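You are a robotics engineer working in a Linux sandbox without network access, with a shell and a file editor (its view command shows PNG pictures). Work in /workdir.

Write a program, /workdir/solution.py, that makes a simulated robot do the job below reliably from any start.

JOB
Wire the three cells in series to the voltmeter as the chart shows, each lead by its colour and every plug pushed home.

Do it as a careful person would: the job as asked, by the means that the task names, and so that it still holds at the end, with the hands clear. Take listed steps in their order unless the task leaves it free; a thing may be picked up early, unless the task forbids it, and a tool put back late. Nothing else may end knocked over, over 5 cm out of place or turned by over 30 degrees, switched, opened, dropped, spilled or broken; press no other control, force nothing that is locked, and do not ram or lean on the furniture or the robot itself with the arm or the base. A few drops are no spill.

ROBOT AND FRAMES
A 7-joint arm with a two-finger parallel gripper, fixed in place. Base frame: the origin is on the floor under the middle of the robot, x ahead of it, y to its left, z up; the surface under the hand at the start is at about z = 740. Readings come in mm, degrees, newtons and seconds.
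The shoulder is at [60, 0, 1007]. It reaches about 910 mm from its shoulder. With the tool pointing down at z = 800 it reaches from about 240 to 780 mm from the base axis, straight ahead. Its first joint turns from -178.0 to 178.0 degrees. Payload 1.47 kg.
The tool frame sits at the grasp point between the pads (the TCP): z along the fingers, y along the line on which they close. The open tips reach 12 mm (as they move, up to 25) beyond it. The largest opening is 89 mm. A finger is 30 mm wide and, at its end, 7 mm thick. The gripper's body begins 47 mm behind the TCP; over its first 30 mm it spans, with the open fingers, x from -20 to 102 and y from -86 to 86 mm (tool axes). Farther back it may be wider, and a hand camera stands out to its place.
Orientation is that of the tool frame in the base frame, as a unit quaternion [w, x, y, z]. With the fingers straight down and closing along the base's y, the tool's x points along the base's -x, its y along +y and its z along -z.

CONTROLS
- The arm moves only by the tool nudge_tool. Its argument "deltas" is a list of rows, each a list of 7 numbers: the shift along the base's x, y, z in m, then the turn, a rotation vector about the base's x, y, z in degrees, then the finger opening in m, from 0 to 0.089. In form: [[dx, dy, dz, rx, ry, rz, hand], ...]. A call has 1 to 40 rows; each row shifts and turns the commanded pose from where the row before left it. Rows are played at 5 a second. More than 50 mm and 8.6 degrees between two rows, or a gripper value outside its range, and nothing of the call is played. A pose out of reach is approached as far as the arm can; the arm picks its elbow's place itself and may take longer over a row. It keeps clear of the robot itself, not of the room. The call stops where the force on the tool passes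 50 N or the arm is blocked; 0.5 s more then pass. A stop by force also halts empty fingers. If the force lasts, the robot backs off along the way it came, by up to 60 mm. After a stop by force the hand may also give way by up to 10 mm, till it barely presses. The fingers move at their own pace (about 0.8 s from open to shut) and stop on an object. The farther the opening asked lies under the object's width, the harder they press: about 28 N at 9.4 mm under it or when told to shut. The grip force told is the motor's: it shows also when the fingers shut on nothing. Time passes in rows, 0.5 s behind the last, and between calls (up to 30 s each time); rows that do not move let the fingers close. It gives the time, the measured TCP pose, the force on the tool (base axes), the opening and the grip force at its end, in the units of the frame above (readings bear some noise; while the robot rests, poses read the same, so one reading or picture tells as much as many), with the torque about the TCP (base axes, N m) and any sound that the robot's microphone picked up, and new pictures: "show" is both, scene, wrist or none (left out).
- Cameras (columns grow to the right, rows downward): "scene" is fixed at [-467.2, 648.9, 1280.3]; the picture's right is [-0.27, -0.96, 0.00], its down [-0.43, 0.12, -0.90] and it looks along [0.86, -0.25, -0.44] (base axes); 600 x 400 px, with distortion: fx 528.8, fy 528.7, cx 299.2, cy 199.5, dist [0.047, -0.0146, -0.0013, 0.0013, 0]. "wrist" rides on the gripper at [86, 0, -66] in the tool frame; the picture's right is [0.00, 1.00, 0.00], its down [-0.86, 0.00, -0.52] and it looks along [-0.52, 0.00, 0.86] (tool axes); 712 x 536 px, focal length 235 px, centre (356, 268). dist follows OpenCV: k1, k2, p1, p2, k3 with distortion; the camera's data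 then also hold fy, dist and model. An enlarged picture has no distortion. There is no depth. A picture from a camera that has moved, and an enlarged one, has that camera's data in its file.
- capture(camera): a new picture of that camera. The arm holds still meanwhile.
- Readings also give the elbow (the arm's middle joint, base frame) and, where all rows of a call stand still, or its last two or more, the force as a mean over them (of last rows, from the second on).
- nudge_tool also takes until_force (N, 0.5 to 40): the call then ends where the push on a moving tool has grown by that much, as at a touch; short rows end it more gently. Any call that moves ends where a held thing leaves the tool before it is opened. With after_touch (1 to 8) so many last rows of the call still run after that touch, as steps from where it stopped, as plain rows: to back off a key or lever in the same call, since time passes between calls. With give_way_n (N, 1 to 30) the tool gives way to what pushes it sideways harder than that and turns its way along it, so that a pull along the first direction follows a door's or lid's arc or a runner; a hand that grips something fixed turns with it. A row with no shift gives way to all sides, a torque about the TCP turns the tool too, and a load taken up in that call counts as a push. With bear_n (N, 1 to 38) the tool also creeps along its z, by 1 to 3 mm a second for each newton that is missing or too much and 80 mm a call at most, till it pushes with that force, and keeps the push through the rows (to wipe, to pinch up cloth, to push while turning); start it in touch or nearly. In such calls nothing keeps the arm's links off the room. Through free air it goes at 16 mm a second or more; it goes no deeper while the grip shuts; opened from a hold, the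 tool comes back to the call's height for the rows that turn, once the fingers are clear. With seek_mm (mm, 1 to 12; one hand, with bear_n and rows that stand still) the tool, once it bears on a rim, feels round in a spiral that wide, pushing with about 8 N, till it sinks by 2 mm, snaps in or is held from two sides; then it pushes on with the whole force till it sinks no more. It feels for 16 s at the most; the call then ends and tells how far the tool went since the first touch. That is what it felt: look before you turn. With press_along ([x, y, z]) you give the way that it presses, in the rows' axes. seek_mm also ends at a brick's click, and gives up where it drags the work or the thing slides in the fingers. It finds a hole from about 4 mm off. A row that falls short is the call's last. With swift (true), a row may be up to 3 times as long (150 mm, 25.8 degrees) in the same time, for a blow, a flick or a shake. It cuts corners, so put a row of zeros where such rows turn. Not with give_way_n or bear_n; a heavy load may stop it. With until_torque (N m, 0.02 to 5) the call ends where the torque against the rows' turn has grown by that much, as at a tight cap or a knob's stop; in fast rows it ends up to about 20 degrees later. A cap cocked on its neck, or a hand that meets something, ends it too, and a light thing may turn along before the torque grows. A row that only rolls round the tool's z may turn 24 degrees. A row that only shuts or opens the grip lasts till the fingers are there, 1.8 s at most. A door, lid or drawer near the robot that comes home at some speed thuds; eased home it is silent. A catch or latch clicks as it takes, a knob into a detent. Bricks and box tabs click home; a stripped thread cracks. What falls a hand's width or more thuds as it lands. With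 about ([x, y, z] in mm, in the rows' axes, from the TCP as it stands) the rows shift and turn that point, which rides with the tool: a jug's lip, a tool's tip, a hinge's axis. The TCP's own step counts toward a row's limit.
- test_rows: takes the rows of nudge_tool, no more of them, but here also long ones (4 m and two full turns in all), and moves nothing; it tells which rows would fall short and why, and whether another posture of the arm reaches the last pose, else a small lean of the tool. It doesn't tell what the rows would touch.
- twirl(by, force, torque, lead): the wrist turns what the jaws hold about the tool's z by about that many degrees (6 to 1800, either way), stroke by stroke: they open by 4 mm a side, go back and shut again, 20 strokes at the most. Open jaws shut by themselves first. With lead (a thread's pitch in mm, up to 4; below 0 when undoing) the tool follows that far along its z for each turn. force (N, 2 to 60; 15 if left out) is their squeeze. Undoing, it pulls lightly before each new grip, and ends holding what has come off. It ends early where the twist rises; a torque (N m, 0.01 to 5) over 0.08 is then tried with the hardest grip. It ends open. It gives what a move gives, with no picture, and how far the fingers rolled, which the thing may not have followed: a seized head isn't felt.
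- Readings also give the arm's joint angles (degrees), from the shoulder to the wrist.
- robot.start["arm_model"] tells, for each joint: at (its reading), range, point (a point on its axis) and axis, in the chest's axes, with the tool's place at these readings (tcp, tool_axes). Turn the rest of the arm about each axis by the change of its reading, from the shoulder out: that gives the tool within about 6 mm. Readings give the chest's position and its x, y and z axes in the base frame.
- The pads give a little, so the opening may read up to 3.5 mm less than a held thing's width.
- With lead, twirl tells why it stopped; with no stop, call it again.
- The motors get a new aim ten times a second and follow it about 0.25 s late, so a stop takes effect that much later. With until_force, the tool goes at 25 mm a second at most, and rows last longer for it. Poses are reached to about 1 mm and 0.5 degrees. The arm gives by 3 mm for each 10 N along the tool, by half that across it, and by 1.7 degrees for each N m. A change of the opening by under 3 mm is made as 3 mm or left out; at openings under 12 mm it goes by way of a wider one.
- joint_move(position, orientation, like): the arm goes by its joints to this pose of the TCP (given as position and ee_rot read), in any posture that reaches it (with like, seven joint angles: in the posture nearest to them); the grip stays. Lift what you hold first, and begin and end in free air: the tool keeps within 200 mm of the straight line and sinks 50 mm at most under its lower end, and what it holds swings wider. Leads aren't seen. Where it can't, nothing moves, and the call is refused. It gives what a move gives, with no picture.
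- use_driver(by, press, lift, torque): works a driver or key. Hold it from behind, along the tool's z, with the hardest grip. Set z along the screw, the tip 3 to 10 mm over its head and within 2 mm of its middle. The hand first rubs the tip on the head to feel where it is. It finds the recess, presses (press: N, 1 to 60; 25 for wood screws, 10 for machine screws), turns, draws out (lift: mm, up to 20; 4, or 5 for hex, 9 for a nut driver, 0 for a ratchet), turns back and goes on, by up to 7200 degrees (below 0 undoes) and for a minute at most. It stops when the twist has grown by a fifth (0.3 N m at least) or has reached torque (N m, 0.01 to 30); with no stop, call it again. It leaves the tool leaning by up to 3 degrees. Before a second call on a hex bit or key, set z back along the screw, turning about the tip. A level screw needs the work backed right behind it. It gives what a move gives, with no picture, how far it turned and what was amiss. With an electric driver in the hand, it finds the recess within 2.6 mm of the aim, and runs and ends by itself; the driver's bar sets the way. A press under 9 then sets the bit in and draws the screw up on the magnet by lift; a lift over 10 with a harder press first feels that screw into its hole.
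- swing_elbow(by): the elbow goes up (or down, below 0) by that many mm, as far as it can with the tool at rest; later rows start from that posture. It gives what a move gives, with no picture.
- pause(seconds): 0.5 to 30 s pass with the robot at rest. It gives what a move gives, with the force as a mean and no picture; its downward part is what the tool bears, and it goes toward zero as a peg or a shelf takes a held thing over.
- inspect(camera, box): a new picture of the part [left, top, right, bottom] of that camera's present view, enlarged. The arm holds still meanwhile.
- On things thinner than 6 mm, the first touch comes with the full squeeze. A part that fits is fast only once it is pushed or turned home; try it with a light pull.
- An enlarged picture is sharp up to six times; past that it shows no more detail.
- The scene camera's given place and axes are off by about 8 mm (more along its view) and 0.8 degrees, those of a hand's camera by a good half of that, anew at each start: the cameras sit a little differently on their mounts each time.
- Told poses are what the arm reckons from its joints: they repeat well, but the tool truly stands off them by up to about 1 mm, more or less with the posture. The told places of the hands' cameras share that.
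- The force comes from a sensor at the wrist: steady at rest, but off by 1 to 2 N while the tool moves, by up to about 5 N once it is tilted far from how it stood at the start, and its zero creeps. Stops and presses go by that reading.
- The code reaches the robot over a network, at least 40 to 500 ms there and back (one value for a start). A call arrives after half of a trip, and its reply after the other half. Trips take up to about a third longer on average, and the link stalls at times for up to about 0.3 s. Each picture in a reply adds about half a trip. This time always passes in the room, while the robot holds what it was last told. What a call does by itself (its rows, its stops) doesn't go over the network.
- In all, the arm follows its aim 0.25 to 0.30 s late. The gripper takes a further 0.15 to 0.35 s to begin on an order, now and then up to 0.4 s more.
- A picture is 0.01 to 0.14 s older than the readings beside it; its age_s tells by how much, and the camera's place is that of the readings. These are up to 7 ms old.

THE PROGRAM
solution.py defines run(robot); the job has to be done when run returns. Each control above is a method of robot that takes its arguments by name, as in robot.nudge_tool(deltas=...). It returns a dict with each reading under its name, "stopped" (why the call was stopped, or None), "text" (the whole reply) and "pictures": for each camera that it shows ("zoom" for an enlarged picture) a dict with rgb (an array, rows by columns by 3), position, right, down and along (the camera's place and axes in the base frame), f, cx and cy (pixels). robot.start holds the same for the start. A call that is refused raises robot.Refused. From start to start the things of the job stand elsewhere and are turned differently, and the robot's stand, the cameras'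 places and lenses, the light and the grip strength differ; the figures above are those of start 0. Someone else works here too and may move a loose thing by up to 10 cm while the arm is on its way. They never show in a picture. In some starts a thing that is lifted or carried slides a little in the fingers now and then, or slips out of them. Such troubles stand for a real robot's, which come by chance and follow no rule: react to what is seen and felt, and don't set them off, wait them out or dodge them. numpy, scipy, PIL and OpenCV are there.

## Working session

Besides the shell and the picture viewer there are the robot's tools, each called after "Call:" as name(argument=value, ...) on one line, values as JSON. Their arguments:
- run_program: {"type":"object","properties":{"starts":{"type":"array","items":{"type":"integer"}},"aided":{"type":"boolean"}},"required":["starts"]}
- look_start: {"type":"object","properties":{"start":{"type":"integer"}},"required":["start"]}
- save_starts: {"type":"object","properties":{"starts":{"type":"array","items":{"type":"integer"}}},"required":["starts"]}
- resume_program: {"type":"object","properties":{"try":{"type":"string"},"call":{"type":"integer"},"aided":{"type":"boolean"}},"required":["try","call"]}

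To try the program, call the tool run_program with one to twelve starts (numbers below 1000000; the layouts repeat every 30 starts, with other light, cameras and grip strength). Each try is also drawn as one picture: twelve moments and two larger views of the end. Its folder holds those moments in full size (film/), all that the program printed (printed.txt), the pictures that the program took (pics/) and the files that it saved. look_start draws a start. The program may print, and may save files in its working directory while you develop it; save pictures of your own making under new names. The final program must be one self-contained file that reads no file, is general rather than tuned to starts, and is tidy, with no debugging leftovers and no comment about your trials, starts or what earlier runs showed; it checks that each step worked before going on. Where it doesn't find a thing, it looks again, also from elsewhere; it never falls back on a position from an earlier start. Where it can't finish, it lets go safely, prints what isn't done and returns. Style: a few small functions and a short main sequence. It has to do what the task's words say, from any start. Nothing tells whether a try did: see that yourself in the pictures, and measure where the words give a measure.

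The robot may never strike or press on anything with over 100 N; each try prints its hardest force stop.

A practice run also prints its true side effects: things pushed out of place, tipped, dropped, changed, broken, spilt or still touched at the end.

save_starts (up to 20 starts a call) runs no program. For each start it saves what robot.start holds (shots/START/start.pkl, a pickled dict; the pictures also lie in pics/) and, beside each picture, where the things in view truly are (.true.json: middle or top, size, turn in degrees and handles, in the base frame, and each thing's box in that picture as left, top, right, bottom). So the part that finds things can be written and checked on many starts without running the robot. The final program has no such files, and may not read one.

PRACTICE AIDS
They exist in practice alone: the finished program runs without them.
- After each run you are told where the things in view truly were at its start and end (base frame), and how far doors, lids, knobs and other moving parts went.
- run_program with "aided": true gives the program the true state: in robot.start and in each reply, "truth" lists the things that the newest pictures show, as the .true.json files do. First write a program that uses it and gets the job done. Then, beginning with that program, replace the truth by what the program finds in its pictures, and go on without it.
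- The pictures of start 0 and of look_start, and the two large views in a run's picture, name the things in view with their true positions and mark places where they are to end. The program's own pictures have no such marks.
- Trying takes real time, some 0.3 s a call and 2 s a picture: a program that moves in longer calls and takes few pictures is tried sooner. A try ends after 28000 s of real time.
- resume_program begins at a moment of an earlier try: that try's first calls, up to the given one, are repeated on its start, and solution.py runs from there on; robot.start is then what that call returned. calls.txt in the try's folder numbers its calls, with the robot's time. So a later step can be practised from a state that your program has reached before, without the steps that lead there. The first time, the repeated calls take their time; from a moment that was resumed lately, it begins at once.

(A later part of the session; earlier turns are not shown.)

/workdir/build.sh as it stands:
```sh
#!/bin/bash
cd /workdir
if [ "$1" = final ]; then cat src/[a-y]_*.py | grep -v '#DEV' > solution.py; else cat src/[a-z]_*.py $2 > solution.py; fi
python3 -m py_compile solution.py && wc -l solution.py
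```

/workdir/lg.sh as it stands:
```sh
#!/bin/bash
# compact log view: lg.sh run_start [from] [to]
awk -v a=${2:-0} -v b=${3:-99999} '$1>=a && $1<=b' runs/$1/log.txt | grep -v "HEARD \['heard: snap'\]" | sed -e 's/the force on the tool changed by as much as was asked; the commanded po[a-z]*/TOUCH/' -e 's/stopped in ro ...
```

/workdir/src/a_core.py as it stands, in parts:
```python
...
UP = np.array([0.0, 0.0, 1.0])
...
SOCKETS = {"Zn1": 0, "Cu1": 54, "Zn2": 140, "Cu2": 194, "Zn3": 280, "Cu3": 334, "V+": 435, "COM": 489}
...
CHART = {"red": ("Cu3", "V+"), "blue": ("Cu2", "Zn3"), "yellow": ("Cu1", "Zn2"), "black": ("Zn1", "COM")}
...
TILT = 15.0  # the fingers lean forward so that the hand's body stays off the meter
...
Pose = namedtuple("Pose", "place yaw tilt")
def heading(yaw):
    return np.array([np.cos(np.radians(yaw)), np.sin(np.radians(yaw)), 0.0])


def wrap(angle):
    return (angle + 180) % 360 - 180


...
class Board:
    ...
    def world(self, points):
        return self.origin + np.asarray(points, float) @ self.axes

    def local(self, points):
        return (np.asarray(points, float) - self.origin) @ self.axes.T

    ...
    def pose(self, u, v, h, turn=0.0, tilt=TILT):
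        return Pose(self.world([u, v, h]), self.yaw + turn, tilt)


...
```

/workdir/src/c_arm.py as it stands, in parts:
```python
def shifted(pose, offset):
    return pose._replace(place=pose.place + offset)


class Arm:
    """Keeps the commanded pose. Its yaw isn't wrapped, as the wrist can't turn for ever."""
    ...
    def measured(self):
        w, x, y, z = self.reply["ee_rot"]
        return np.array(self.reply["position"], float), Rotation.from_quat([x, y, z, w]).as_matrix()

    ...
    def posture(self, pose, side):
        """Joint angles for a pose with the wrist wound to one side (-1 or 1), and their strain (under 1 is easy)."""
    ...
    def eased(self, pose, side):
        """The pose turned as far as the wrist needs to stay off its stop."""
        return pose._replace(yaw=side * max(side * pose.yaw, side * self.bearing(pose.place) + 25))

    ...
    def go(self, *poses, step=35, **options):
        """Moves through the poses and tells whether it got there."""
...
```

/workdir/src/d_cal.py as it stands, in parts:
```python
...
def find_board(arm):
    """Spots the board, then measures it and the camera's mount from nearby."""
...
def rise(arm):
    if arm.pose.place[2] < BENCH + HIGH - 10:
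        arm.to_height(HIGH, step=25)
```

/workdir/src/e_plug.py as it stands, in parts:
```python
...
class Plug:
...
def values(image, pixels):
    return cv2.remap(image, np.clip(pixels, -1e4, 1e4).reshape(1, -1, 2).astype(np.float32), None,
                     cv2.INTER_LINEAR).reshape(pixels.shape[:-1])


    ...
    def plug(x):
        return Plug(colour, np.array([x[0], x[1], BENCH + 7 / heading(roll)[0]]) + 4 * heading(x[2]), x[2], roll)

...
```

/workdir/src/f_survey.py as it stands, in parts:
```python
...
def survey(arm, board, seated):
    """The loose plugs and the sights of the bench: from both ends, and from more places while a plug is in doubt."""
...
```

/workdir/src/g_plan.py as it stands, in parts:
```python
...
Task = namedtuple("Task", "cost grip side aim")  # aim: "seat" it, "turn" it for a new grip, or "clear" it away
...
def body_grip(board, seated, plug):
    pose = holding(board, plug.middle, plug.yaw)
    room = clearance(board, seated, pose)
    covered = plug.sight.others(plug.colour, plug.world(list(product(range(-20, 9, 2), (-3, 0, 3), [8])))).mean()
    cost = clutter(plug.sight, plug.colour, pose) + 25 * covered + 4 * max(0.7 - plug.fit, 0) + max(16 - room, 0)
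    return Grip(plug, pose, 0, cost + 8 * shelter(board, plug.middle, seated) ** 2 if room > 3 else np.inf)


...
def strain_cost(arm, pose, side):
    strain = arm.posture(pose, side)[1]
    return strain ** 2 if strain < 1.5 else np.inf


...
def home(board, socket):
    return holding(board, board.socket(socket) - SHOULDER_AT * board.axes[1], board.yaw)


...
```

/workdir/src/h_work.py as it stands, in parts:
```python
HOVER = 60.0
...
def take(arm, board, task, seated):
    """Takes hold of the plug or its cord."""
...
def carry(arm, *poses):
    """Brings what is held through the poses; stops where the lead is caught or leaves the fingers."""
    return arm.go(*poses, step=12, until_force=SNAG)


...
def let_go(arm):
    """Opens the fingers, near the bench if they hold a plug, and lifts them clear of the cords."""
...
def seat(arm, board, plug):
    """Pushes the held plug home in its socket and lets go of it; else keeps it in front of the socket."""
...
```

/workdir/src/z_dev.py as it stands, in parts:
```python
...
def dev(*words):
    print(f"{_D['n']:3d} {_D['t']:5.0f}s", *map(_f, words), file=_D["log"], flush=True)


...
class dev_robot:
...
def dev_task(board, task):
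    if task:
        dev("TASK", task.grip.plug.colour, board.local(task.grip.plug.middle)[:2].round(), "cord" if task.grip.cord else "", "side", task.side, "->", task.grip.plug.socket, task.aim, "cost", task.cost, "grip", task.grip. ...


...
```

View /workdir/v/all0.png

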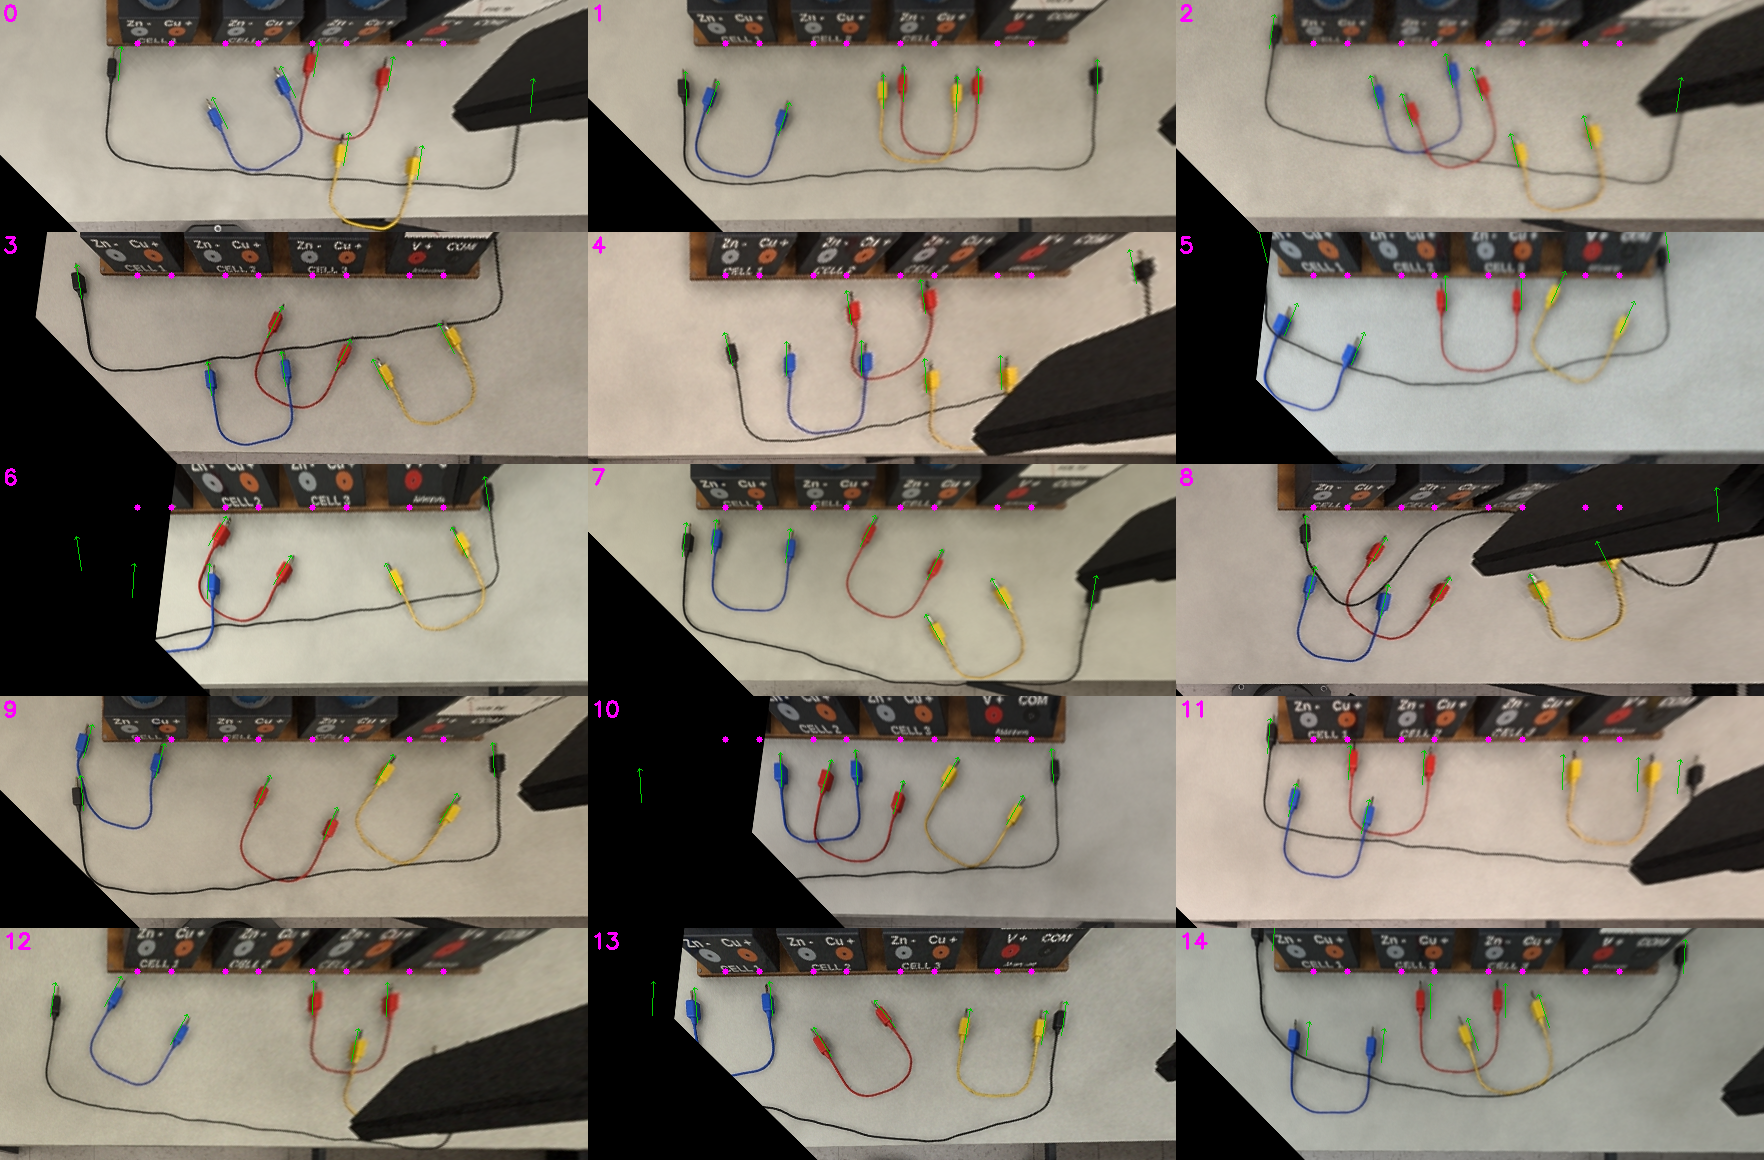

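View /workdir/v/all1.png

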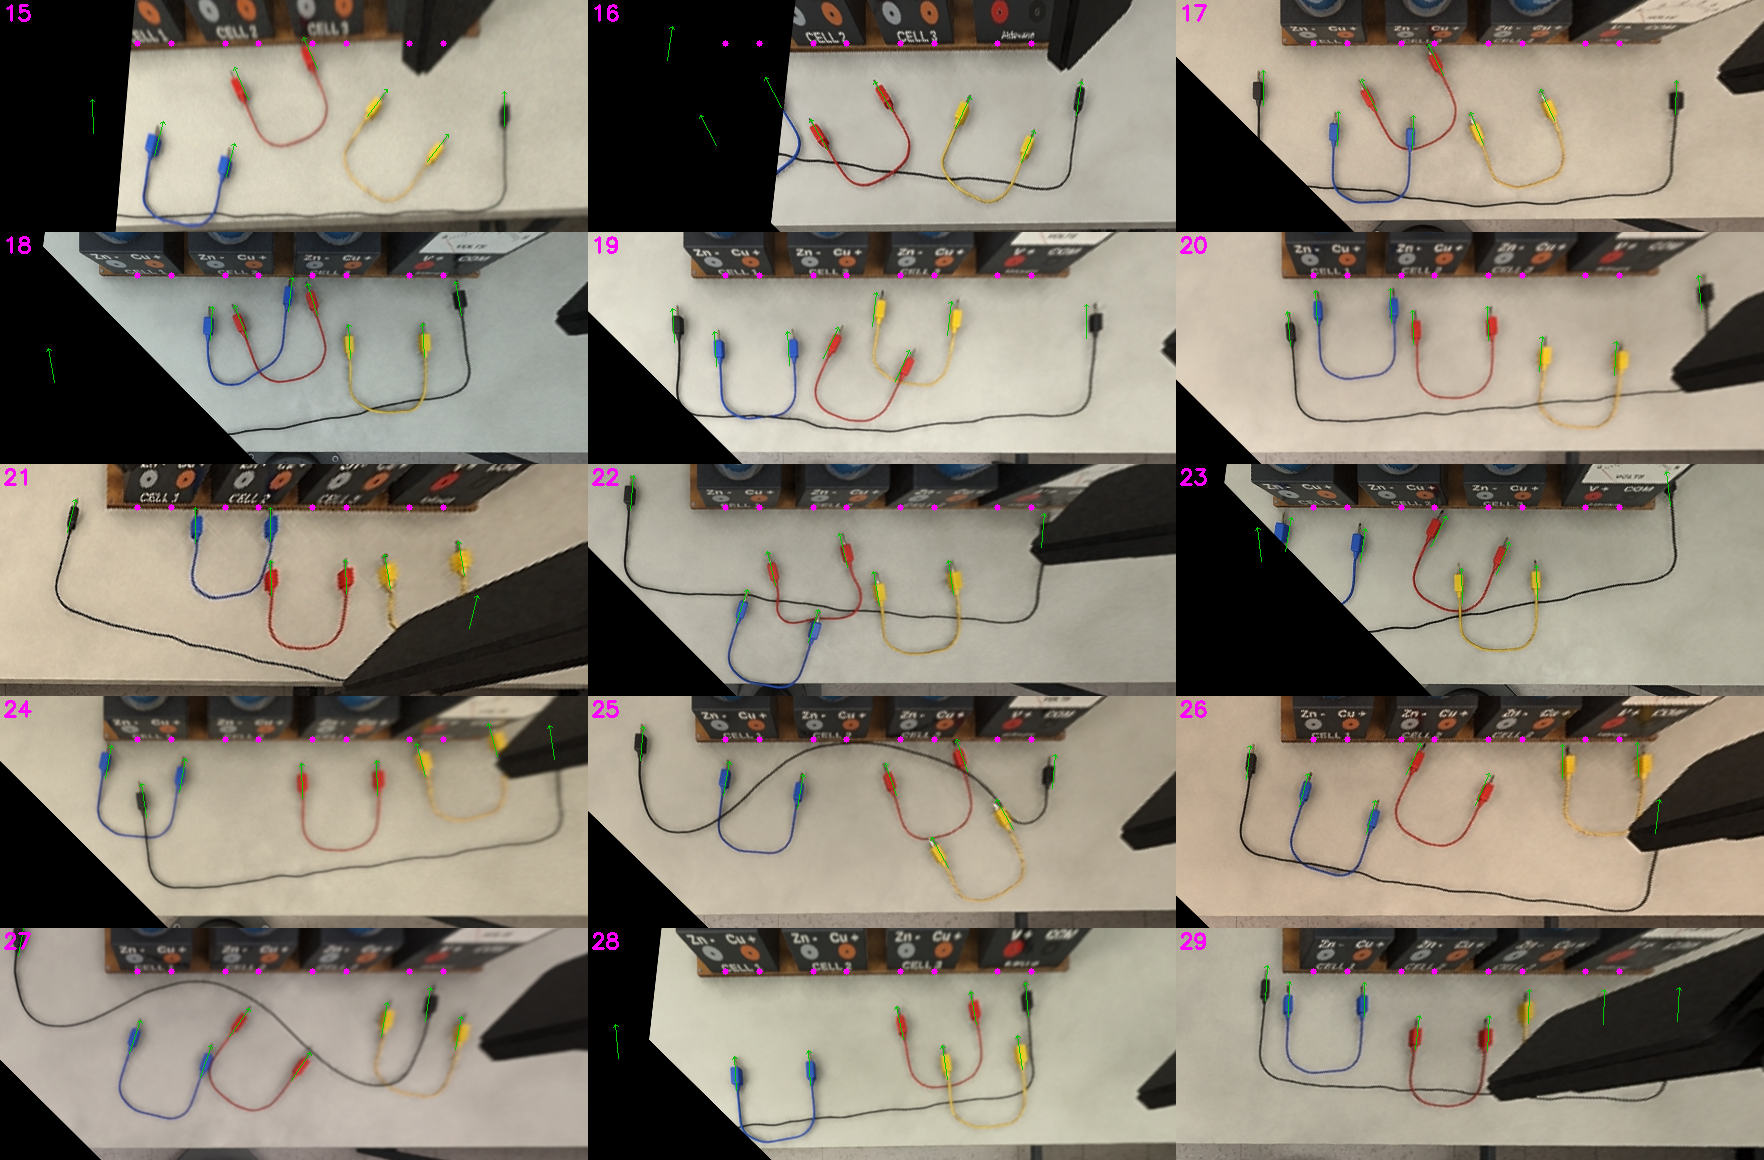

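```bash
cd /workdir && mkdir -p old/src_015 && cp src/* old/src_015/ && cat probe.py | head -40; cat > probe.py <<'EOF'


DANGLE = 75.0


def hanging(board, u, v, h, yaw):
    return Pose(board.world([u, v, h]) + DANGLE * heading(yaw), yaw, TILT)


def snap(arm, board, colour, tag):
    T = {}
    for cam in ("wrist", "scene"):
        r = arm.robot.capture(camera=cam)
        for t in r.get("truth", []):
            if "plug" in t["name"]:
                T[(t["name"], tuple(np.round(np.array(t["centre"]) / 5)))] = t
    dev(tag, "tcp", board.local(arm.measured()[0]).round(), "yaw", round(arm.pose.yaw - board.yaw), "J", np.round(arm.reply["joint angles"]).astype(int), "o", arm.reply["opening"], "F", arm.reply["wrist_force"])
    dev("    ", *sorted(f"{t['name'][:3]}({','.join(str(int(x)) for x in board.local(t['centre']).round())};{int(wrap(t['yaw'] + 90 - board.yaw))},{t.get('tilt', 0):.0f})" for t in T.values() if tag[0] == "*" or t["name"].startswith(colour)))


def run(robot):
    robot = dev_robot(robot)
    arm = Arm(robot)
    board = find_board(arm)
    for colour in ("red", "yellow"):
        seated = set()
        loose, sights = survey(arm, board, seated)
        opts = [(g.cost + strain_cost(arm, g.pose, s), g, s) for g in [body_grip(board, seated, p) for p in loose if p.colour == colour] for s in (-1, 1)]
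        cost, grip, side = min(opts, key=lambda o: o[0])
        task = Task(cost, grip, side, "seat")
        dev_task(board, task)
        snap(arm, board, colour, "*before")
        if not take(arm, board, task, seated):
            return
        carry(arm, shifted(arm.pose, HOVER * UP))
        u0 = board.local(arm.pose.place - DANGLE * heading(arm.pose.yaw))[0]
        carry(arm, arm.eased(hanging(board, u0, -140, 200, arm.pose.yaw), side))
        snap(arm, board, colour, "*half")
        carry(arm, arm.eased(hanging(board, u0, -140, 360, arm.pose.yaw), side))
        snap(arm, board, colour, "*top")
        left, right = (SOCKETS[s] for s in CHART[colour])
        to = min((-1, 1), key=lambda s: arm.posture(home(board, CHART[colour][1]), s)[1])
        yaw = board.yaw + 180 * (side - to)
        carry(arm, *[hanging(board, u, -140, 360, y) for u, y in np.linspace([u0, arm.pose.yaw], [left, yaw], 10)])
        arm.pose = arm.pose._replace(yaw=arm.pose.yaw - 180 * (side - to))
        snap(arm, board, colour, "over")
        for v, h, du in ((-70, 310, 0), (-70, 285, 0), (-100, 265, 0), (-140, 235, 0), (-190, 180, 20)):
            carry(arm, hanging(board, left + du, v, h, board.yaw))
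            snap(arm, board, colour, "down")
        carry(arm, board.pose(right, -135, 92, 0, -5))
        snap(arm, board, colour, "*look")
        if colour == "red":
            grip.plug.socket = CHART[colour][1]
            seat(arm, board, grip.plug)
        else:
            arm.go(board.pose(right, -135, 35), step=8)
        let_go(arm)
        rise(arm)
        snap(arm, board, colour, "*end")
        if colour == "red":
            seated.add("V+")
        break
EOF
./build.sh dev probe.py
```

```text
def run(robot):
    robot = dev_robot(robot)
    arm = Arm(robot)
    board = find_board(arm)
    out = []
    for u in (20, 240, 460):
        look_from(arm, board, u, -150)
        for du in (-70, 70):
            v = arm.zoom(board.world([u + du, -160, 3]), 70)
            out.append((v.picture, arm.mount))
    _pickle.dump((out, (*board.origin[:2], board.yaw)), open("z.pkl", "wb"))
1128 solution.py
```

Call:
run_program(starts=[3,6,14,17], aided=true)

```text
start 3: the program ran to its end; ended at 128 s after 67 calls; force stops 0; side effects: none; picture: runs/017_start3/film.png
truly, at the start (base frame, mm): yellow test lead middle [524.0, 95.0, 743.0]; yellow banana plug middle [488.0, 189.0, 747.0], turned -16.0 degrees; yellow banana plug middle [604.0, 157.0, 747.0], turned -16.0 degrees; blue test lead middle [286.0, 275.0, 744.0]; blue banana plug middle [286.0, 375.0, 747.0], turned -37.0 degrees; blue banana plug middle [382.0, 303.0, 747.0], turned -37.0 degrees; red test lead middle [369.0, 282.0, 743.0]; red banana plug middle [424.0, 367.0, 747.0], turned -69.0 degrees; red banana plug middle [466.0, 254.0, 747.0], turned -70.0 degrees; black test lead middle [433.0, 328.0, 742.0]; black banana plug middle [244.0, 631.0,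 747.0], turned -36.0 degrees
truly, at the end (base frame, mm): yellow test lead middle [524.0, 95.0, 743.0]; yellow banana plug middle [488.0, 189.0, 747.0], turned -16.0 degrees; yellow banana plug middle [604.0, 157.0, 747.0], turned -16.0 degrees; blue test lead middle [303.0, 276.0, 743.0]; blue banana plug middle [287.0, 377.0, 747.0], turned -25.0 degrees; blue banana plug middle [393.0, 319.0, 747.0], turned -27.0 degrees; red test lead middle [508.0, 215.0, 784.0]; red banana plug middle [614.0, 263.0, 786.0], turned -45.0 degrees; red banana plug middle [510.0, 276.0, 749.0], turned -137.0 degrees; black test lead middle [436.0, 333.0, 742.0]; black banana plug middle [244.0, 631.0, 747.0], turned -36.0 degrees; wiring chart middle [599.0, 636.0, 873.0], turned -52.0 degrees

start 6: the program ran to its end; ended at 116 s after 67 calls; force stops 0; side effects: none; picture: runs/017_start6/film.png
truly, at the start (base frame, mm): yellow test lead middle [591.0, 80.0, 744.0]; yellow banana plug middle [557.0, 174.0, 747.0], turned -19.0 degrees; yellow banana plug middle [673.0, 140.0, 747.0], turned -17.0 degrees; blue test lead middle [244.0, 369.0, 746.0]; blue banana plug middle [262.0, 467.0, 747.0], turned -48.0 degrees; blue banana plug middle [346.0, 381.0, 747.0], turned -48.0 degrees; red test lead middle [349.0, 350.0, 743.0]; red banana plug middle [413.0, 427.0, 747.0], turned -76.0 degrees; red banana plug middle [442.0, 310.0, 747.0], turned -76.0 degrees; black test lead middle [417.0, 256.0, 742.0]; black banana plug middle [231.0, 559.0, 747.0], turned -36.0 degrees; black banana plug middle [760.0, 164.0, 747.0], turned -37.0 degrees
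truly, at the end (base frame, mm): yellow test lead middle [591.0, 80.0, 744.0]; yellow banana plug middle [557.0, 174.0, 747.0], turned -19.0 degrees; yellow banana plug middle [673.0, 140.0, 747.0], turned -17.0 degrees; blue test lead middle [308.0, 359.0, 745.0]; blue banana plug middle [266.0, 468.0, 747.0], turned -7.0 degrees; blue banana plug middle [418.0, 387.0, 747.0], turned -44.0 degrees; red test lead middle [548.0, 187.0, 756.0]; red banana plug middle [541.0, 273.0, 747.0], turned -44.0 degrees; red banana plug middle [649.0, 228.0, 786.0], turned -45.0 degrees; black test lead middle [417.0, 256.0, 742.0]; black banana plug middle [231.0, 559.0, 747.0], turned -36.0 degrees; black banana plug middle [760.0, 164.0, 747.0], turned -37.0 degrees; wiring chart middle [662.0, 554.0, 873.0], turned -42.0 degrees

start 14: the program ran to its end; ended at 92 s after 66 calls; force stops 0; side effects: none; picture: runs/017_start14/film.png
truly, at the start (base frame, mm): yellow test lead middle [472.0, 275.0, 744.0]; yellow banana plug middle [453.0, 374.0, 747.0], turned -26.0 degrees; yellow banana plug middle [561.0, 321.0, 747.0], turned -26.0 degrees; blue test lead middle [237.0, 457.0, 743.0]; blue banana plug middle [261.0, 555.0, 747.0], turned -50.0 degrees; blue banana plug middle [338.0, 463.0, 747.0], turned -50.0 degrees; red test lead middle [429.0, 360.0, 743.0]; red banana plug middle [442.0, 460.0, 747.0], turned -44.0 degrees; red banana plug middle [528.0, 376.0, 747.0], turned -44.0 degrees; black test lead middle [421.0, 369.0, 744.0]; black banana plug middle [339.0, 714.0, 747.0], turned -48.0 degrees; black banana plug middle [782.0, 225.0, 747.0], turned -48.0 degrees
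truly, at the end (base frame, mm): yellow test lead middle [475.0, 287.0, 743.0]; yellow banana plug middle [492.0, 377.0, 747.0], turned -51.0 degrees; yellow banana plug middle [569.0, 316.0, 747.0], turned -38.0 degrees; blue test lead middle [237.0, 457.0, 743.0]; blue banana plug middle [261.0, 555.0, 747.0], turned -50.0 degrees; blue banana plug middle [338.0, 463.0, 747.0], turned -50.0 degrees; red test lead middle [546.0, 251.0, 756.0]; red banana plug middle [531.0, 330.0, 747.0], turned -42.0 degrees; red banana plug middle [650.0, 299.0, 786.0], turned -45.0 degrees; black test lead middle [421.0, 369.0, 744.0]; black banana plug middle [339.0, 714.0, 747.0], turned -48.0 degrees; black banana plug middle [782.0, 225.0, 747.0], turned -48.0 degrees; wiring chart middle [642.0, 631.0, 873.0], turned -41.0 degrees

start 17: the program ran to its end; ended at 120 s after 66 calls; force stops 0; side effects: none; picture: runs/017_start17/film.png
truly, at the start (base frame, mm): yellow test lead middle [380.0, 239.0, 743.0]; yellow banana plug middle [360.0, 340.0, 747.0], turned -23.0 degrees; yellow banana plug middle [466.0, 285.0, 747.0], turned -21.0 degrees; blue test lead middle [183.0, 399.0, 746.0]; blue banana plug middle [204.0, 498.0, 747.0], turned -48.0 degrees; blue banana plug middle [283.0, 408.0, 747.0], turned -47.0 degrees; red test lead middle [310.0, 405.0, 743.0]; red banana plug middle [277.0, 500.0, 747.0], turned -18.0 degrees; red banana plug middle [392.0, 463.0, 747.0], turned -18.0 degrees; black test lead middle [291.0, 291.0, 742.0]; black banana plug middle [166.0, 628.0, 747.0], turned -46.0 degrees; black banana plug middle [619.0, 148.0, 747.0], turned -47.0 degrees
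truly, at the end (base frame, mm): yellow test lead middle [381.0, 239.0, 743.0]; yellow banana plug middle [360.0, 340.0, 747.0], turned -23.0 degrees; yellow banana plug middle [467.0, 284.0, 747.0], turned -21.0 degrees; blue test lead middle [241.0, 412.0, 743.0]; blue banana plug middle [205.0, 500.0, 747.0], turned -16.0 degrees; blue banana plug middle [314.0, 481.0, 747.0], turned -11.0 degrees; red test lead middle [480.0, 238.0, 774.0]; red banana plug middle [579.0, 299.0, 786.0], turned -45.0 degrees; red banana plug middle [459.0, 307.0, 748.0], turned 79.0 degrees; black test lead middle [291.0, 291.0, 742.0]; black banana plug middle [166.0, 628.0, 747.0], turned -46.0 degrees; black banana plug middle [619.0, 148.0, 747.0], turned -47.0 degrees; wiring chart middle [635.0, 581.0, 873.0], turned -49.0 degrees
```

```bash
cd /workdir && for s in 3 6 14 17; do echo == $s; W=230 ./lg.sh 017_start$s 14 | grep -v -E "swing|cal|gap|hole|aim|poke|push|TOUCH"; done; ls runs/017_start3/pics | wc -l
```

```text
== 3
 18 29s SURVEY 2 13 bla(-86,-10,10) 0.73 bla(565,97,9) 0.60 blu(125,-163,8) 0.73 blu(243,-145,8) 0.73 red(228,-70,-24) 0.76 red(336,-121,-24) 0.72 yel(399,-151,31) 0.73 yel(504,-92,30) 0.74
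 18 29s TASK red [228. -70.] side -1 -> Cu3 seat cost 0.09 grip 0.02
 20 29s *before tcp [-1. -96. 285.] yaw 180 J [68 13 2 92 0 76 25] o 26.00 F [0.0, 0.0, 0.2]
 20 29s bla(-86,-10,7;8,90) blu(125,-162,7;7,90) blu(244,-146,7;7,89) red(228,-71,7;-24,90) red(338,-121,7;-25,90) yel(399,-152,7;28,90) yel(504,-92,7;28,90)
 23 38s hover 0.91 roll 0 [-1.5 -0.2 0. ] -0.64 <-0.7,0.5,0,-0> clutter 1.11
 26 44s grip 13.90 [-0.1, -0.2, 0.3] [-0.7 1.2 -0.6]
 30 52s *half tcp [219. -73. 200.] yaw -25 J [45 2 3 124 -10 41 -146] o 13.90 F [0.1, -0.1, -0.3]
 30 52s bla(-86,-10,7;8,90) blu(125,-162,7;7,90) blu(242,-127,13;11,71) red(227,-56,175;-24,90) red(326,-140,7;-104,90) yel(399,-152,7;28,90) yel(504,-92,7;28,90)
 33 60s *top tcp [220. -72. 358.] yaw -25 J [44 -4 4 104 -7 67 -150] o 13.90 F [-0.1, -0.1, -0.2]
 33 60s bla(-86,-10,7;8,90) blu(124,-160,7;19,90) blu(240,-126,7;17,90) red(208,-109,74;175,9) red(209,-111,74;175,9) red(228,-56,333;-24,90) yel(399,-152,7;28,90) yel(504,-92,7;28,90)
 37 80s over tcp [334. -65. 359.] yaw 0 J [21 -1 11 101 4 65 166] o 13.90 F [0.0, 0.1, -0.2]
 37 80s red(334,-48,334;0,90) red(335,-111,74;-161,6) red(337,-110,74;-161,7)
 40 85s down tcp [334. 5. 310.] yaw 0 J [28 12 7 93 2 60 168] o 13.90 F [-0.2, 0.0, 0.0]
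 40 85s red(334,23,284;0,90) red(346,-59,27;-162,9)
 43 88s down tcp [334. 5. 284.] yaw 0 J [28 13 7 96 2 56 168] o 13.90 F [0.1, -0.1, 0.1]
 43 88s red(334,23,259;0,90) red(337,-65,24;-164,31)
 46 90s down tcp [334. -26. 265.] yaw 0 J [28 8 6 106 3 52 167] o 13.90 F [0.1, -0.3, 0.0]
 46 90s red(335,-8,240;0,90) red(341,-74,18;-157,50)
 49 94s down tcp [334. -65. 235.] yaw 0 J [27 2 6 118 5 45 164] o 13.90 F [-0.2, 0.1, 0.0]
 49 94s red(335,-47,210;0,90) red(351,-72,10;-118,71)
 52 98s down tcp [354. -115. 180.] yaw 0 J [25 -2 4 132 8 36 158] o 13.90 F [-0.2, 0.1, 0.1]
 52 98s red(353,-74,9;-92,80) red(355,-98,154;0,90)
 55 105s *look tcp [436. -135. 92.] yaw 0 J [22 18 0 116 -2 50 157] o 13.90 F [-0.1, 0.1, 0.0]
 55 105s bla(-86,-10,7;8,90) bla(567,91,7;8,90) blu(124,-160,7;19,90) blu(240,-126,7;17,90) red(353,-74,9;-92,80) red(436,-128,62;0,70) yel(399,-152,7;28,90) yel(504,-92,7;28,90)
 57 106s held red edge -3.1 pin 2.7 fill 50 fit 0.84 p -1.4 reach 0.0 y -0.1 z -1.9 true [0.4 -0.7 -1.9] (-45.0, 70) o 13.90 J [22 18 0 116 -2 50 157]
 67 127s *end tcp [435. -27. 269.] yaw 0 J [22 13 2 98 6 55 155] o 26.00 F [0.2, -0.1, -0.2]
 67 127s bla(-86,-10,7;8,90) blu(124,-160,7;19,90) blu(240,-126,7;17,90) red(353,-74,9;-92,80) red(436,-10,46;0,90) yel(399,-152,7;28,90) yel(504,-92,7;28,90)
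== 6
 18 25s SURVEY 2 11 bla(-93,-72,7) 0.66 bla(558,23,9) 0.69 blu(-8,-117,-2) 0.69 blu(113,-118,-3) 0.69 red(128,-36,-31) 0.72 red(231,-99,-32) 0.69 yel(408,-114,28) 0.70 yel(515,-56,29) 0.71
 18 25s TASK red [231. -99.] side -1 -> V+ seat cost 0.16 grip 0.05
 20 25s *before tcp [-1. -96. 285.] yaw 180 J [64 9 2 97 0 75 21] o 25.50 F [-0.3, 0.0, -0.3]
 20 25s bla(-94,-71,7;9,90) bla(559,23,7;8,90) blu(-7,-115,7;-2,90) blu(113,-116,7;-2,89) red(128,-36,7;-30,90) red(231,-98,7;-30,90) yel(408,-113,7;26,90) yel(514,-55,7;28,90)
 23 32s hover 0.91 roll 0 [-0.3 1.5 0. ] 1.33 <-1.1,0.9,0,-0> clutter 0.92
 26 38s grip 14.10 [0.0, 0.0, -0.4] [-0.4 -0.5 -0.5]
 30 47s *half tcp [221. -76. 200.] yaw -31 J [39 1 4 124 -11 42 -144] o 14.10 F [-0.3, -0.2, -1.0]
 30 47s bla(-94,-71,7;9,90) bla(559,23,7;8,90) blu(-6,-113,7;14,90) blu(163,-84,12;-16,68) red(103,-38,7;21,90) red(231,-60,174;-30,90) yel(408,-113,7;26,90) yel(514,-55,7;28,90)
 33 54s *top tcp [221. -76. 359.] yaw -31 J [38 -4 5 104 -7 67 -149] o 14.10 F [-0.1, -0.1, -0.9]
 33 54s bla(-94,-71,7;9,90) bla(559,23,7;8,90) blu(-5,-111,7;38,90) blu(159,-61,7;1,90) red(195,-111,74;130,8) red(230,-59,334;-30,90) yel(408,-113,7;26,90) yel(514,-55,7;28,90)
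 37 73s over tcp [335. -64. 360.] yaw 0 J [19 2 7 98 5 66 160] o 14.10 F [0.1, 0.2, -0.7]
 37 73s red(311,-115,76;159,10) red(334,-46,334;1,90)
 40 78s down tcp [333. 5. 310.] yaw 0 J [22 15 8 89 2 62 164] o 14.10 F [0.0, -0.1, -0.3]
 40 78s red(321,-63,27;163,9) red(322,-61,27;165,10) red(334,23,284;1,90)
 43 80s down tcp [334. 6. 284.] yaw 0 J [22 16 8 93 2 58 164] o 14.10 F [-0.1, 0.0, -0.5]
 43 80s red(333,-61,24;166,32) red(334,23,259;0,90)
 46 82s down tcp [334. -25. 265.] yaw 0 J [21 10 8 103 4 53 162] o 14.10 F [0.0, 0.1, -0.4]
 46 82s red(334,-6,239;0,90) red(334,-70,19;172,49)
 49 85s down tcp [334. -65. 234.] yaw 0 J [20 4 8 115 6 46 159] o 14.10 F [0.0, 0.0, -0.6]
 49 85s red(313,-49,11;127,70) red(334,-46,209;0,90)
 52 89s down tcp [355. -115. 179.] yaw 0 J [17 1 6 129 10 37 151] o 14.10 F [-0.1, 0.1, -0.3]
 52 89s red(313,-53,7;-145,90) red(355,-97,154;0,90)
 55 95s *look tcp [435. -136. 91.] yaw 0 J [18 22 -2 111 -2 52 152] o 14.10 F [-0.1, 0.3, -0.1]
 55 95s bla(-94,-71,7;9,90) bla(559,23,7;8,90) blu(-5,-111,7;38,90) blu(159,-61,7;1,90) red(327,-53,8;3,90) red(328,-54,7;2,90) red(435,-127,62;0,70) yel(408,-113,7;26,90) yel(514,-55,7;28,90)
 57 96s held red edge -4.7 pin 3.7 fill 43 fit 0.85 p -0.5 reach 0.0 y 0.0 z -2.5 true [0.8 -0. -1.5] (-45.0, 70) o 14.10 J [18 22 -2 111 -2 52 152]
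 67 116s *end tcp [435. -27. 270.] yaw 0 J [17 17 1 92 8 57 150] o 26.10 F [0.2, 0.0, -0.4]
 67 116s bla(-94,-71,7;9,90) bla(559,23,7;8,90) blu(-5,-111,7;38,90) blu(159,-61,7;1,90) red(327,-54,7;1,90) red(435,-10,46;0,90) yel(408,-113,7;26,90) yel(514,-55,7;28,90)
== 14
 18 21s SURVEY 2 13 bla(-77,62,-3) 0.75 bla(581,30,-2) 0.79 blu(-21,-107,-4) 0.72 blu(99,-117,-5) 0.71 red(174,-44,1) 0.76 red(294,-42,1) 0.76 yel(243,-98,19) 0.72 yel(357,-57,20) 0.71
 18 21s TASK red [294. -42.] side 1 -> V+ seat cost 0.11 grip 0.03
 20 21s *before tcp [-1. -97. 286.] yaw 180 J [67 23 2 77 -1 80 24] o 26.50 F [-0.2, 0.2, 0.2]
 20 21s bla(-79,63,7;-2,90) blu(-21,-105,7;-4,90) blu(98,-115,7;-4,90) red(174,-44,7;1,90) red(294,-42,7;1,90) yel(242,-96,7;19,89) yel(356,-57,7;19,90)
 23 28s hover 0.92 roll 0 [-0.4 0.6 0. ] 0.31 <-0.9,0.5,0,0> clutter 1.64
 26 33s grip 14.00 [0.3, -0.3, 1.2] [0.6 0.4 -0.5]
 30 41s *half tcp [293. -65. 200.] yaw 19 J [41 13 -5 110 11 44 146] o 14.00 F [0.4, -0.3, 0.5]
 30 41s bla(-79,63,7;-2,90) bla(580,32,7;-2,90) blu(-21,-105,7;-4,90) blu(98,-115,7;-4,90) red(178,-63,7;104,90) red(287,-48,174;19,90) yel(251,-79,11;9,69) yel(356,-57,7;19,90)
 33 48s *top tcp [271. -69. 360.] yaw 21 J [42 7 -4 90 8 69 150] o 14.00 F [0.3, -0.3, 0.2]
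 33 48s bla(-79,63,7;-2,90) bla(580,32,7;-2,90) blu(-21,-105,7;-4,90) blu(98,-115,7;-4,90) red(265,-53,334;21,90) red(288,-113,71;-170,3) yel(256,-62,22;-31,39) yel(359,-56,10;6,90)
 36 52s over tcp [335. -64. 359.] yaw 0 J [40 9 -7 89 4 68 167] o 14.00 F [0.6, -0.3, 0.8]
 36 52s red(319,-101,71;161,5) red(334,-47,334;0,90)
 39 56s down tcp [334. 6. 310.] yaw 0 J [40 24 -6 77 6 65 167] o 14.00 F [0.2, -0.5, 0.8]
 39 56s red(324,-62,27;160,8) red(333,23,284;0,90)
 42 58s down tcp [335. 6. 285.] yaw 0 J [40 24 -6 81 6 61 167] o 14.00 F [-0.3, -0.1, 0.6]
 42 58s red(333,-67,24;162,30) red(333,23,260;0,90)
 45 60s down tcp [334. -24. 265.] yaw 0 J [40 18 -6 93 6 55 166] o 14.00 F [0.1, 0.0, 0.7]
 45 60s red(331,-76,19;159,49) red(333,-6,240;0,90)
 48 63s down tcp [334. -65. 235.] yaw 0 J [40 11 -7 107 6 48 165] o 14.00 F [0.0, -0.2, 0.7]
 48 63s red(317,-72,10;118,71) red(333,-47,210;0,90)
 51 67s down tcp [354. -115. 180.] yaw 0 J [38 7 -7 122 8 37 160] o 14.00 F [-0.1, 0.0, 0.7]
 51 67s red(317,-75,7;-103,90) red(353,-97,154;0,90)
 54 72s *look tcp [435. -134. 91.] yaw 0 J [33 27 -11 104 4 54 156] o 14.00 F [0.0, 0.2, -0.3]
 54 72s bla(-79,63,7;-2,90) bla(580,32,7;-2,90) blu(-21,-105,7;-4,90) blu(98,-115,7;-4,90) red(331,-74,7;0,90) red(434,-126,62;0,70) yel(268,-67,7;-5,90) yel(365,-55,7;7,90)
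 56 73s held red edge -4.3 pin 3.4 fill 47 fit 0.85 p 0.2 reach 0.0 y 0.8 z -2.4 true [0.6 1.2 -1.4] (-45.0, 70) o 14.00 J [33 27 -11 104 4 54 156]
 66 92s *end tcp [436. -28. 270.] yaw 0 J [32 23 -9 85 10 59 155] o 26.00 F [0.0, -0.3, 0.8]
 66 92s bla(-79,63,7;-2,90) bla(580,32,7;-2,90) blu(-21,-105,7;-4,90) blu(98,-115,7;-4,90) red(328,-72,7;3,90) red(434,-10,46;0,90) yel(268,-67,7;-5,90) yel(365,-55,7;7,90)
== 17
 18 26s SURVEY 2 10 bla(-89,-69,0) 0.76 bla(571,-83,-2) 0.54 blu(29,-135,-3) 0.71 blu(149,-144,-3) 0.68 red(81,-81,28) 0.75 red(188,-26,27) 0.78 yel(253,-136,21) 0.70 yel(366,-100,25) 0.72
 18 26s TASK red [81. -81.] side 1 -> Cu3 seat cost 0.09 grip 0.00
 20 26s *before tcp [1. -96. 285.] yaw 180 J [73 17 2 85 -1 77 30] o 25.90 F [0.1, 0.1, -0.2]
 20 26s bla(-89,-68,7;-1,90) bla(571,-88,7;-2,90) blu(150,-141,7;-2,90) blu(30,-133,7;-3,90) red(188,-25,7;26,90) red(80,-80,7;26,90) yel(252,-135,7;21,90) yel(366,-99,7;23,90)
 23 35s hover 0.91 roll 0 [1.4 0.4 0. ] -0.02 <0.1,0.3,0,1> clutter 1.35
 26 42s grip 14.00 [-0.4, 0.2, 0.7] [0.3 -0.6 -0.6]
 30 50s *half tcp [88. -75. 199.] yaw 46 J [71 7 -7 117 11 42 145] o 14.00 F [-0.2, 0.2, -0.2]
 30 50s bla(-89,-68,7;-1,90) bla(571,-88,7;-2,90) blu(144,-79,11;17,69) blu(144,-80,11;18,69) blu(30,-132,7;14,90) red(203,-32,7;-9,90) red(77,-63,174;44,90) yel(252,-135,7;21,90) yel(366,-99,7;23,90)
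 33 58s *top tcp [71. -89. 358.] yaw 48 J [70 1 -5 98 8 67 150] o 14.00 F [-0.2, -0.1, -0.3]
 33 58s bla(-89,-68,7;-1,90) bla(571,-88,7;-2,90) blu(120,-68,7;33,90) blu(29,-131,7;28,90) red(114,-114,71;-117,8) red(57,-77,333;47,94) yel(252,-135,7;21,90) yel(366,-99,7;23,90)
 36 71s over tcp [336. -66. 359.] yaw 0 J [54 -3 -15 104 1 64 173] o 14.00 F [-0.1, 0.5, -0.3]
 36 71s red(328,-110,70;-167,6) red(332,-110,70;-167,6) red(336,-49,333;0,94)
 39 76s down tcp [336. 4. 309.] yaw 0 J [58 11 -22 95 7 60 170] o 14.00 F [0.0, 0.3, -0.3]
 39 76s red(336,21,284;0,94) red(344,-68,27;-165,12)
 42 78s down tcp [336. 4. 284.] yaw 0 J [58 12 -21 98 8 56 170] o 14.00 F [-0.2, 0.4, 0.2]
 42 78s red(334,-73,23;-166,35) red(336,23,259;0,94)
 45 82s down tcp [335. -26. 264.] yaw 0 J [59 6 -21 108 6 51 170] o 14.00 F [-0.6, 0.4, 0.1]
 45 82s red(336,-8,239;0,94) red(338,-82,18;-163,51)
 48 85s down tcp [335. -66. 234.] yaw 0 J [59 0 -21 121 3 44 172] o 14.00 F [-0.3, 0.3, -0.1]
 48 85s red(336,-49,209;0,94) red(345,-83,10;-119,72)
 51 90s down tcp [356. -116. 179.] yaw 0 J [57 -5 -22 135 2 34 169] o 14.00 F [-0.4, 0.4, -0.2]
 51 90s red(348,-85,7;142,90) red(356,-99,153;0,94)
 54 96s *look tcp [436. -136. 91.] yaw 0 J [53 17 -28 121 8 49 155] o 14.00 F [0.2, 0.3, -0.2]
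 54 96s bla(-89,-68,7;-1,90) bla(571,-88,7;-2,90) blu(120,-68,7;33,90) blu(29,-131,7;28,90) red(345,-87,7;-175,90) red(437,-129,61;0,74) yel(252,-135,7;21,90) yel(366,-99,7;23,90)
 56 98s held red edge -3.2 pin 4.1 fill 51 fit 0.85 p 3.5 reach 0.0 y 0.3 z -0.4 true [0.7 -0.4 -2.2] (-45.0, 74) o 14.00 J [53 17 -28 121 8 49 155]
 66 120s *end tcp [435. -25. 270.] yaw 0 J [51 13 -26 98 10 59 158] o 25.90 F [-0.3, 0.2, -0.2]
 66 120s bla(-89,-68,7;-1,90) bla(571,-88,7;-2,90) blu(120,-68,7;33,90) blu(29,-131,7;28,90) red(345,-88,8;123,94) red(436,-9,46;0,91) yel(252,-135,7;21,90) yel(367,-99,7;23,90)
70
```

```bash
cd /workdir && python3 - <<'EOF'
s=open('probe.py').read()
s=s[:s.index('def run(robot):')].replace('DANGLE = 75.0','DANGLE = 45.0')
s+='''
def where(arm, board, colour):
    r = arm.robot.capture(camera="wrist")
    T = [t for t in r.get("truth", []) if t["name"] == colour + " banana plug" and np.linalg.norm(np.array(t["centre"]) - arm.pose.place) > 45]
    if not T:
        T = [t for t in arm.robot.capture(camera="scene")["truth"] if t["name"] == colour + " banana plug" and np.linalg.norm(np.array(t["centre"]) - arm.pose.place) > 45]
    return " ".join(f"({','.join(str(int(x)) for x in (board.local(t['centre']) - [334, 0, 0]).round())};{int(wrap(t['yaw'] + 90 - board.yaw))},{t.get('tilt', 0):.0f})" for t in T)


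PATHS = {"A": [(0, 10, 318), (0, -70, 285), (0, -135, 235), (20, -160, 170)],
         "B": [(-30, 10, 318), (20, -55, 285), (65, -110, 235), (90, -150, 160)],
         "C": [(-70, -30, 318), (10, -45, 285), (90, -70, 230), (130, -120, 140)],
         "D": [(-40, 10, 318), (20, -70, 290), (70, -130, 235), (110, -170, 130)]}


def run(robot):
    robot = dev_robot(robot)
    arm = Arm(robot)
    board = find_board(arm)
    colour, seated = "red", set()
    loose, sights = survey(arm, board, seated)
    opts = [(g.cost + strain_cost(arm, g.pose, s), g, s) for g in [body_grip(board, seated, p) for p in loose if p.colour == colour] for s in (-1, 1)]
    cost, grip, side = min(opts, key=lambda o: o[0])
    task = Task(cost, grip, side, "seat")
    if not take(arm, board, task, seated):
        return
    carry(arm, shifted(arm.pose, HOVER * UP))
    u0 = board.local(arm.pose.place - DANGLE * heading(arm.pose.yaw))[0]
    carry(arm, arm.eased(hanging(board, u0, -140, 360, arm.pose.yaw), side))
    yaw = board.yaw + 180 * (side - 1)
    carry(arm, *[hanging(board, u, -140, 360, y) for u, y in np.linspace([u0, arm.pose.yaw], [334, yaw], 10)])
    arm.pose = arm.pose._replace(yaw=arm.pose.yaw - 180 * (side - 1))
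    for name in "ABCDABCD":
        P = [board.pose(334 + u, v, h) for u, v, h in PATHS[name]]
        carry(arm, board.pose(334, -90, 350), shifted(P[0], 25 * UP))
        out = [where(arm, board, colour)]
        carry(arm, *P[:3])
        out.append(where(arm, board, colour))
        carry(arm, P[3], board.pose(435, -135, 92, 0, -5))
        out.append(where(arm, board, colour))
        carry(arm, board.pose(435, -66, 70))
        out.append(where(arm, board, colour))
        dev("PATH", name, *out)
        carry(arm, board.pose(400, -110, 200))
'''
open('probe.py','w').write(s)
EOF
./build.sh dev probe.py
```

```text
1130 solution.py
```

Call:
run_program(starts=[11,24,26], aided=true)

```text
start 11: the program ran to its end; ended at 384 s after 100 calls; force stops 0; side effects: red test lead a is still touched; picture: runs/018_start11/film.png
truly, at the start (base frame, mm): yellow test lead middle [621.0, 158.0, 743.0]; yellow banana plug middle [640.0, 257.0, 747.0], turned -48.0 degrees; yellow banana plug middle [721.0, 168.0, 747.0], turned -48.0 degrees; blue test lead middle [267.0, 442.0, 743.0]; blue banana plug middle [305.0, 535.0, 747.0], turned -59.0 degrees; blue banana plug middle [368.0, 433.0, 747.0], turned -59.0 degrees; red test lead middle [389.0, 414.0, 743.0]; red banana plug middle [411.0, 512.0, 747.0], turned -49.0 degrees; red banana plug middle [489.0, 421.0, 747.0], turned -49.0 degrees; black test lead middle [454.0, 292.0, 742.0]; black banana plug middle [352.0, 633.0, 747.0], turned -51.0 degrees; black banana plug middle [765.0, 119.0, 747.0], turned -51.0 degrees
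truly, at the end (base frame, mm): yellow test lead middle [621.0, 158.0, 743.0]; yellow banana plug middle [640.0, 257.0, 747.0], turned -48.0 degrees; yellow banana plug middle [721.0, 168.0, 747.0], turned -48.0 degrees; blue test lead middle [298.0, 436.0, 745.0]; blue banana plug middle [307.0, 536.0, 747.0], turned -41.0 degrees; blue banana plug middle [394.0, 459.0, 747.0], turned -40.0 degrees; red test lead middle [552.0, 175.0, 832.0]; red banana plug middle [603.0, 229.0, 912.0], turned -45.0 degrees; red banana plug middle [560.0, 250.0, 748.0], turned -88.0 degrees; black test lead middle [454.0, 292.0, 742.0]; black banana plug middle [352.0, 633.0, 747.0], turned -51.0 degrees; black banana plug middle [765.0, 119.0, 747.0], turned -51.0 degrees; wiring chart middle [703.0, 606.0, 873.0], turned -52.0 degrees

start 24: the program ran to its end; ended at 387 s after 99 calls; force stops 0; side effects: red test lead a is still touched; picture: runs/018_start24/film.png
truly, at the start (base frame, mm): yellow test lead middle [623.0, 137.0, 743.0]; yellow banana plug middle [612.0, 237.0, 747.0], turned -30.0 degrees; yellow banana plug middle [716.0, 178.0, 747.0], turned -30.0 degrees; blue test lead middle [224.0, 495.0, 743.0]; blue banana plug middle [257.0, 590.0, 747.0], turned -56.0 degrees; blue banana plug middle [325.0, 491.0, 747.0], turned -56.0 degrees; red test lead middle [442.0, 249.0, 743.0]; red banana plug middle [453.0, 349.0, 747.0], turned -43.0 degrees; red banana plug middle [541.0, 267.0, 747.0], turned -43.0 degrees; black test lead middle [435.0, 201.0, 742.0]; black banana plug middle [253.0, 507.0, 747.0], turned -37.0 degrees; black banana plug middle [778.0, 108.0, 747.0], turned -37.0 degrees; wiring chart middle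 [582.0, 652.0, 873.0], turned -51.0 degrees
truly, at the end (base frame, mm): yellow test lead middle [623.0, 137.0, 743.0]; yellow banana plug middle [612.0, 237.0, 747.0], turned -30.0 degrees; yellow banana plug middle [716.0, 178.0, 747.0], turned -30.0 degrees; blue test lead middle [224.0, 495.0, 743.0]; blue banana plug middle [257.0, 590.0, 747.0], turned -56.0 degrees; blue banana plug middle [325.0, 491.0, 747.0], turned -56.0 degrees; red test lead middle [474.0, 182.0, 832.0]; red banana plug middle [530.0, 233.0, 914.0], turned -45.0 degrees; red banana plug middle [485.0, 256.0, 748.0], turned -93.0 degrees; black test lead middle [435.0, 201.0, 742.0]; black banana plug middle [253.0, 507.0, 747.0], turned -37.0 degrees; black banana plug middle [778.0, 108.0, 747.0], turned -37.0 degrees; wiring chart middle [582.0, 652.0, 873.0], turned -51.0 degrees

start 26: the program ran to its end; ended at 400 s after 100 calls; force stops 0; side effects: red test lead b is still touched; picture: runs/018_start26/film.png
truly, at the start (base frame, mm): yellow test lead middle [488.0, 167.0, 743.0]; yellow banana plug middle [501.0, 267.0, 747.0], turned -45.0 degrees; yellow banana plug middle [587.0, 182.0, 747.0], turned -45.0 degrees; blue test lead middle [130.0, 442.0, 744.0]; blue banana plug middle [180.0, 532.0, 747.0], turned -62.0 degrees; blue banana plug middle [224.0, 425.0, 747.0], turned -61.0 degrees; red test lead middle [283.0, 356.0, 743.0]; red banana plug middle [338.0, 440.0, 747.0], turned -70.0 degrees; red banana plug middle [380.0, 327.0, 747.0], turned -70.0 degrees; black test lead middle [238.0, 282.0, 743.0]; black banana plug middle [150.0, 626.0, 747.0], turned -52.0 degrees; black banana plug middle [543.0, 96.0, 747.0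], turned -53.0 degrees
truly, at the end (base frame, mm): yellow test lead middle [488.0, 167.0, 743.0]; yellow banana plug middle [501.0, 267.0, 747.0], turned -45.0 degrees; yellow banana plug middle [587.0, 182.0, 747.0], turned -45.0 degrees; blue test lead middle [130.0, 442.0, 744.0]; blue banana plug middle [180.0, 532.0, 747.0], turned -62.0 degrees; blue banana plug middle [224.0, 425.0, 747.0], turned -61.0 degrees; red test lead middle [398.0, 194.0, 822.0]; red banana plug middle [398.0, 286.0, 747.0], turned 72.0 degrees; red banana plug middle [458.0, 227.0, 912.0], turned -45.0 degrees; black test lead middle [238.0, 282.0, 743.0]; black banana plug middle [150.0, 626.0, 747.0], turned -52.0 degrees; black banana plug middle [543.0, 96.0, 747.0], turned -53.0 degrees; wiring chart middle [551.0, 589.0, 873.0], turned -43.0 degrees
```

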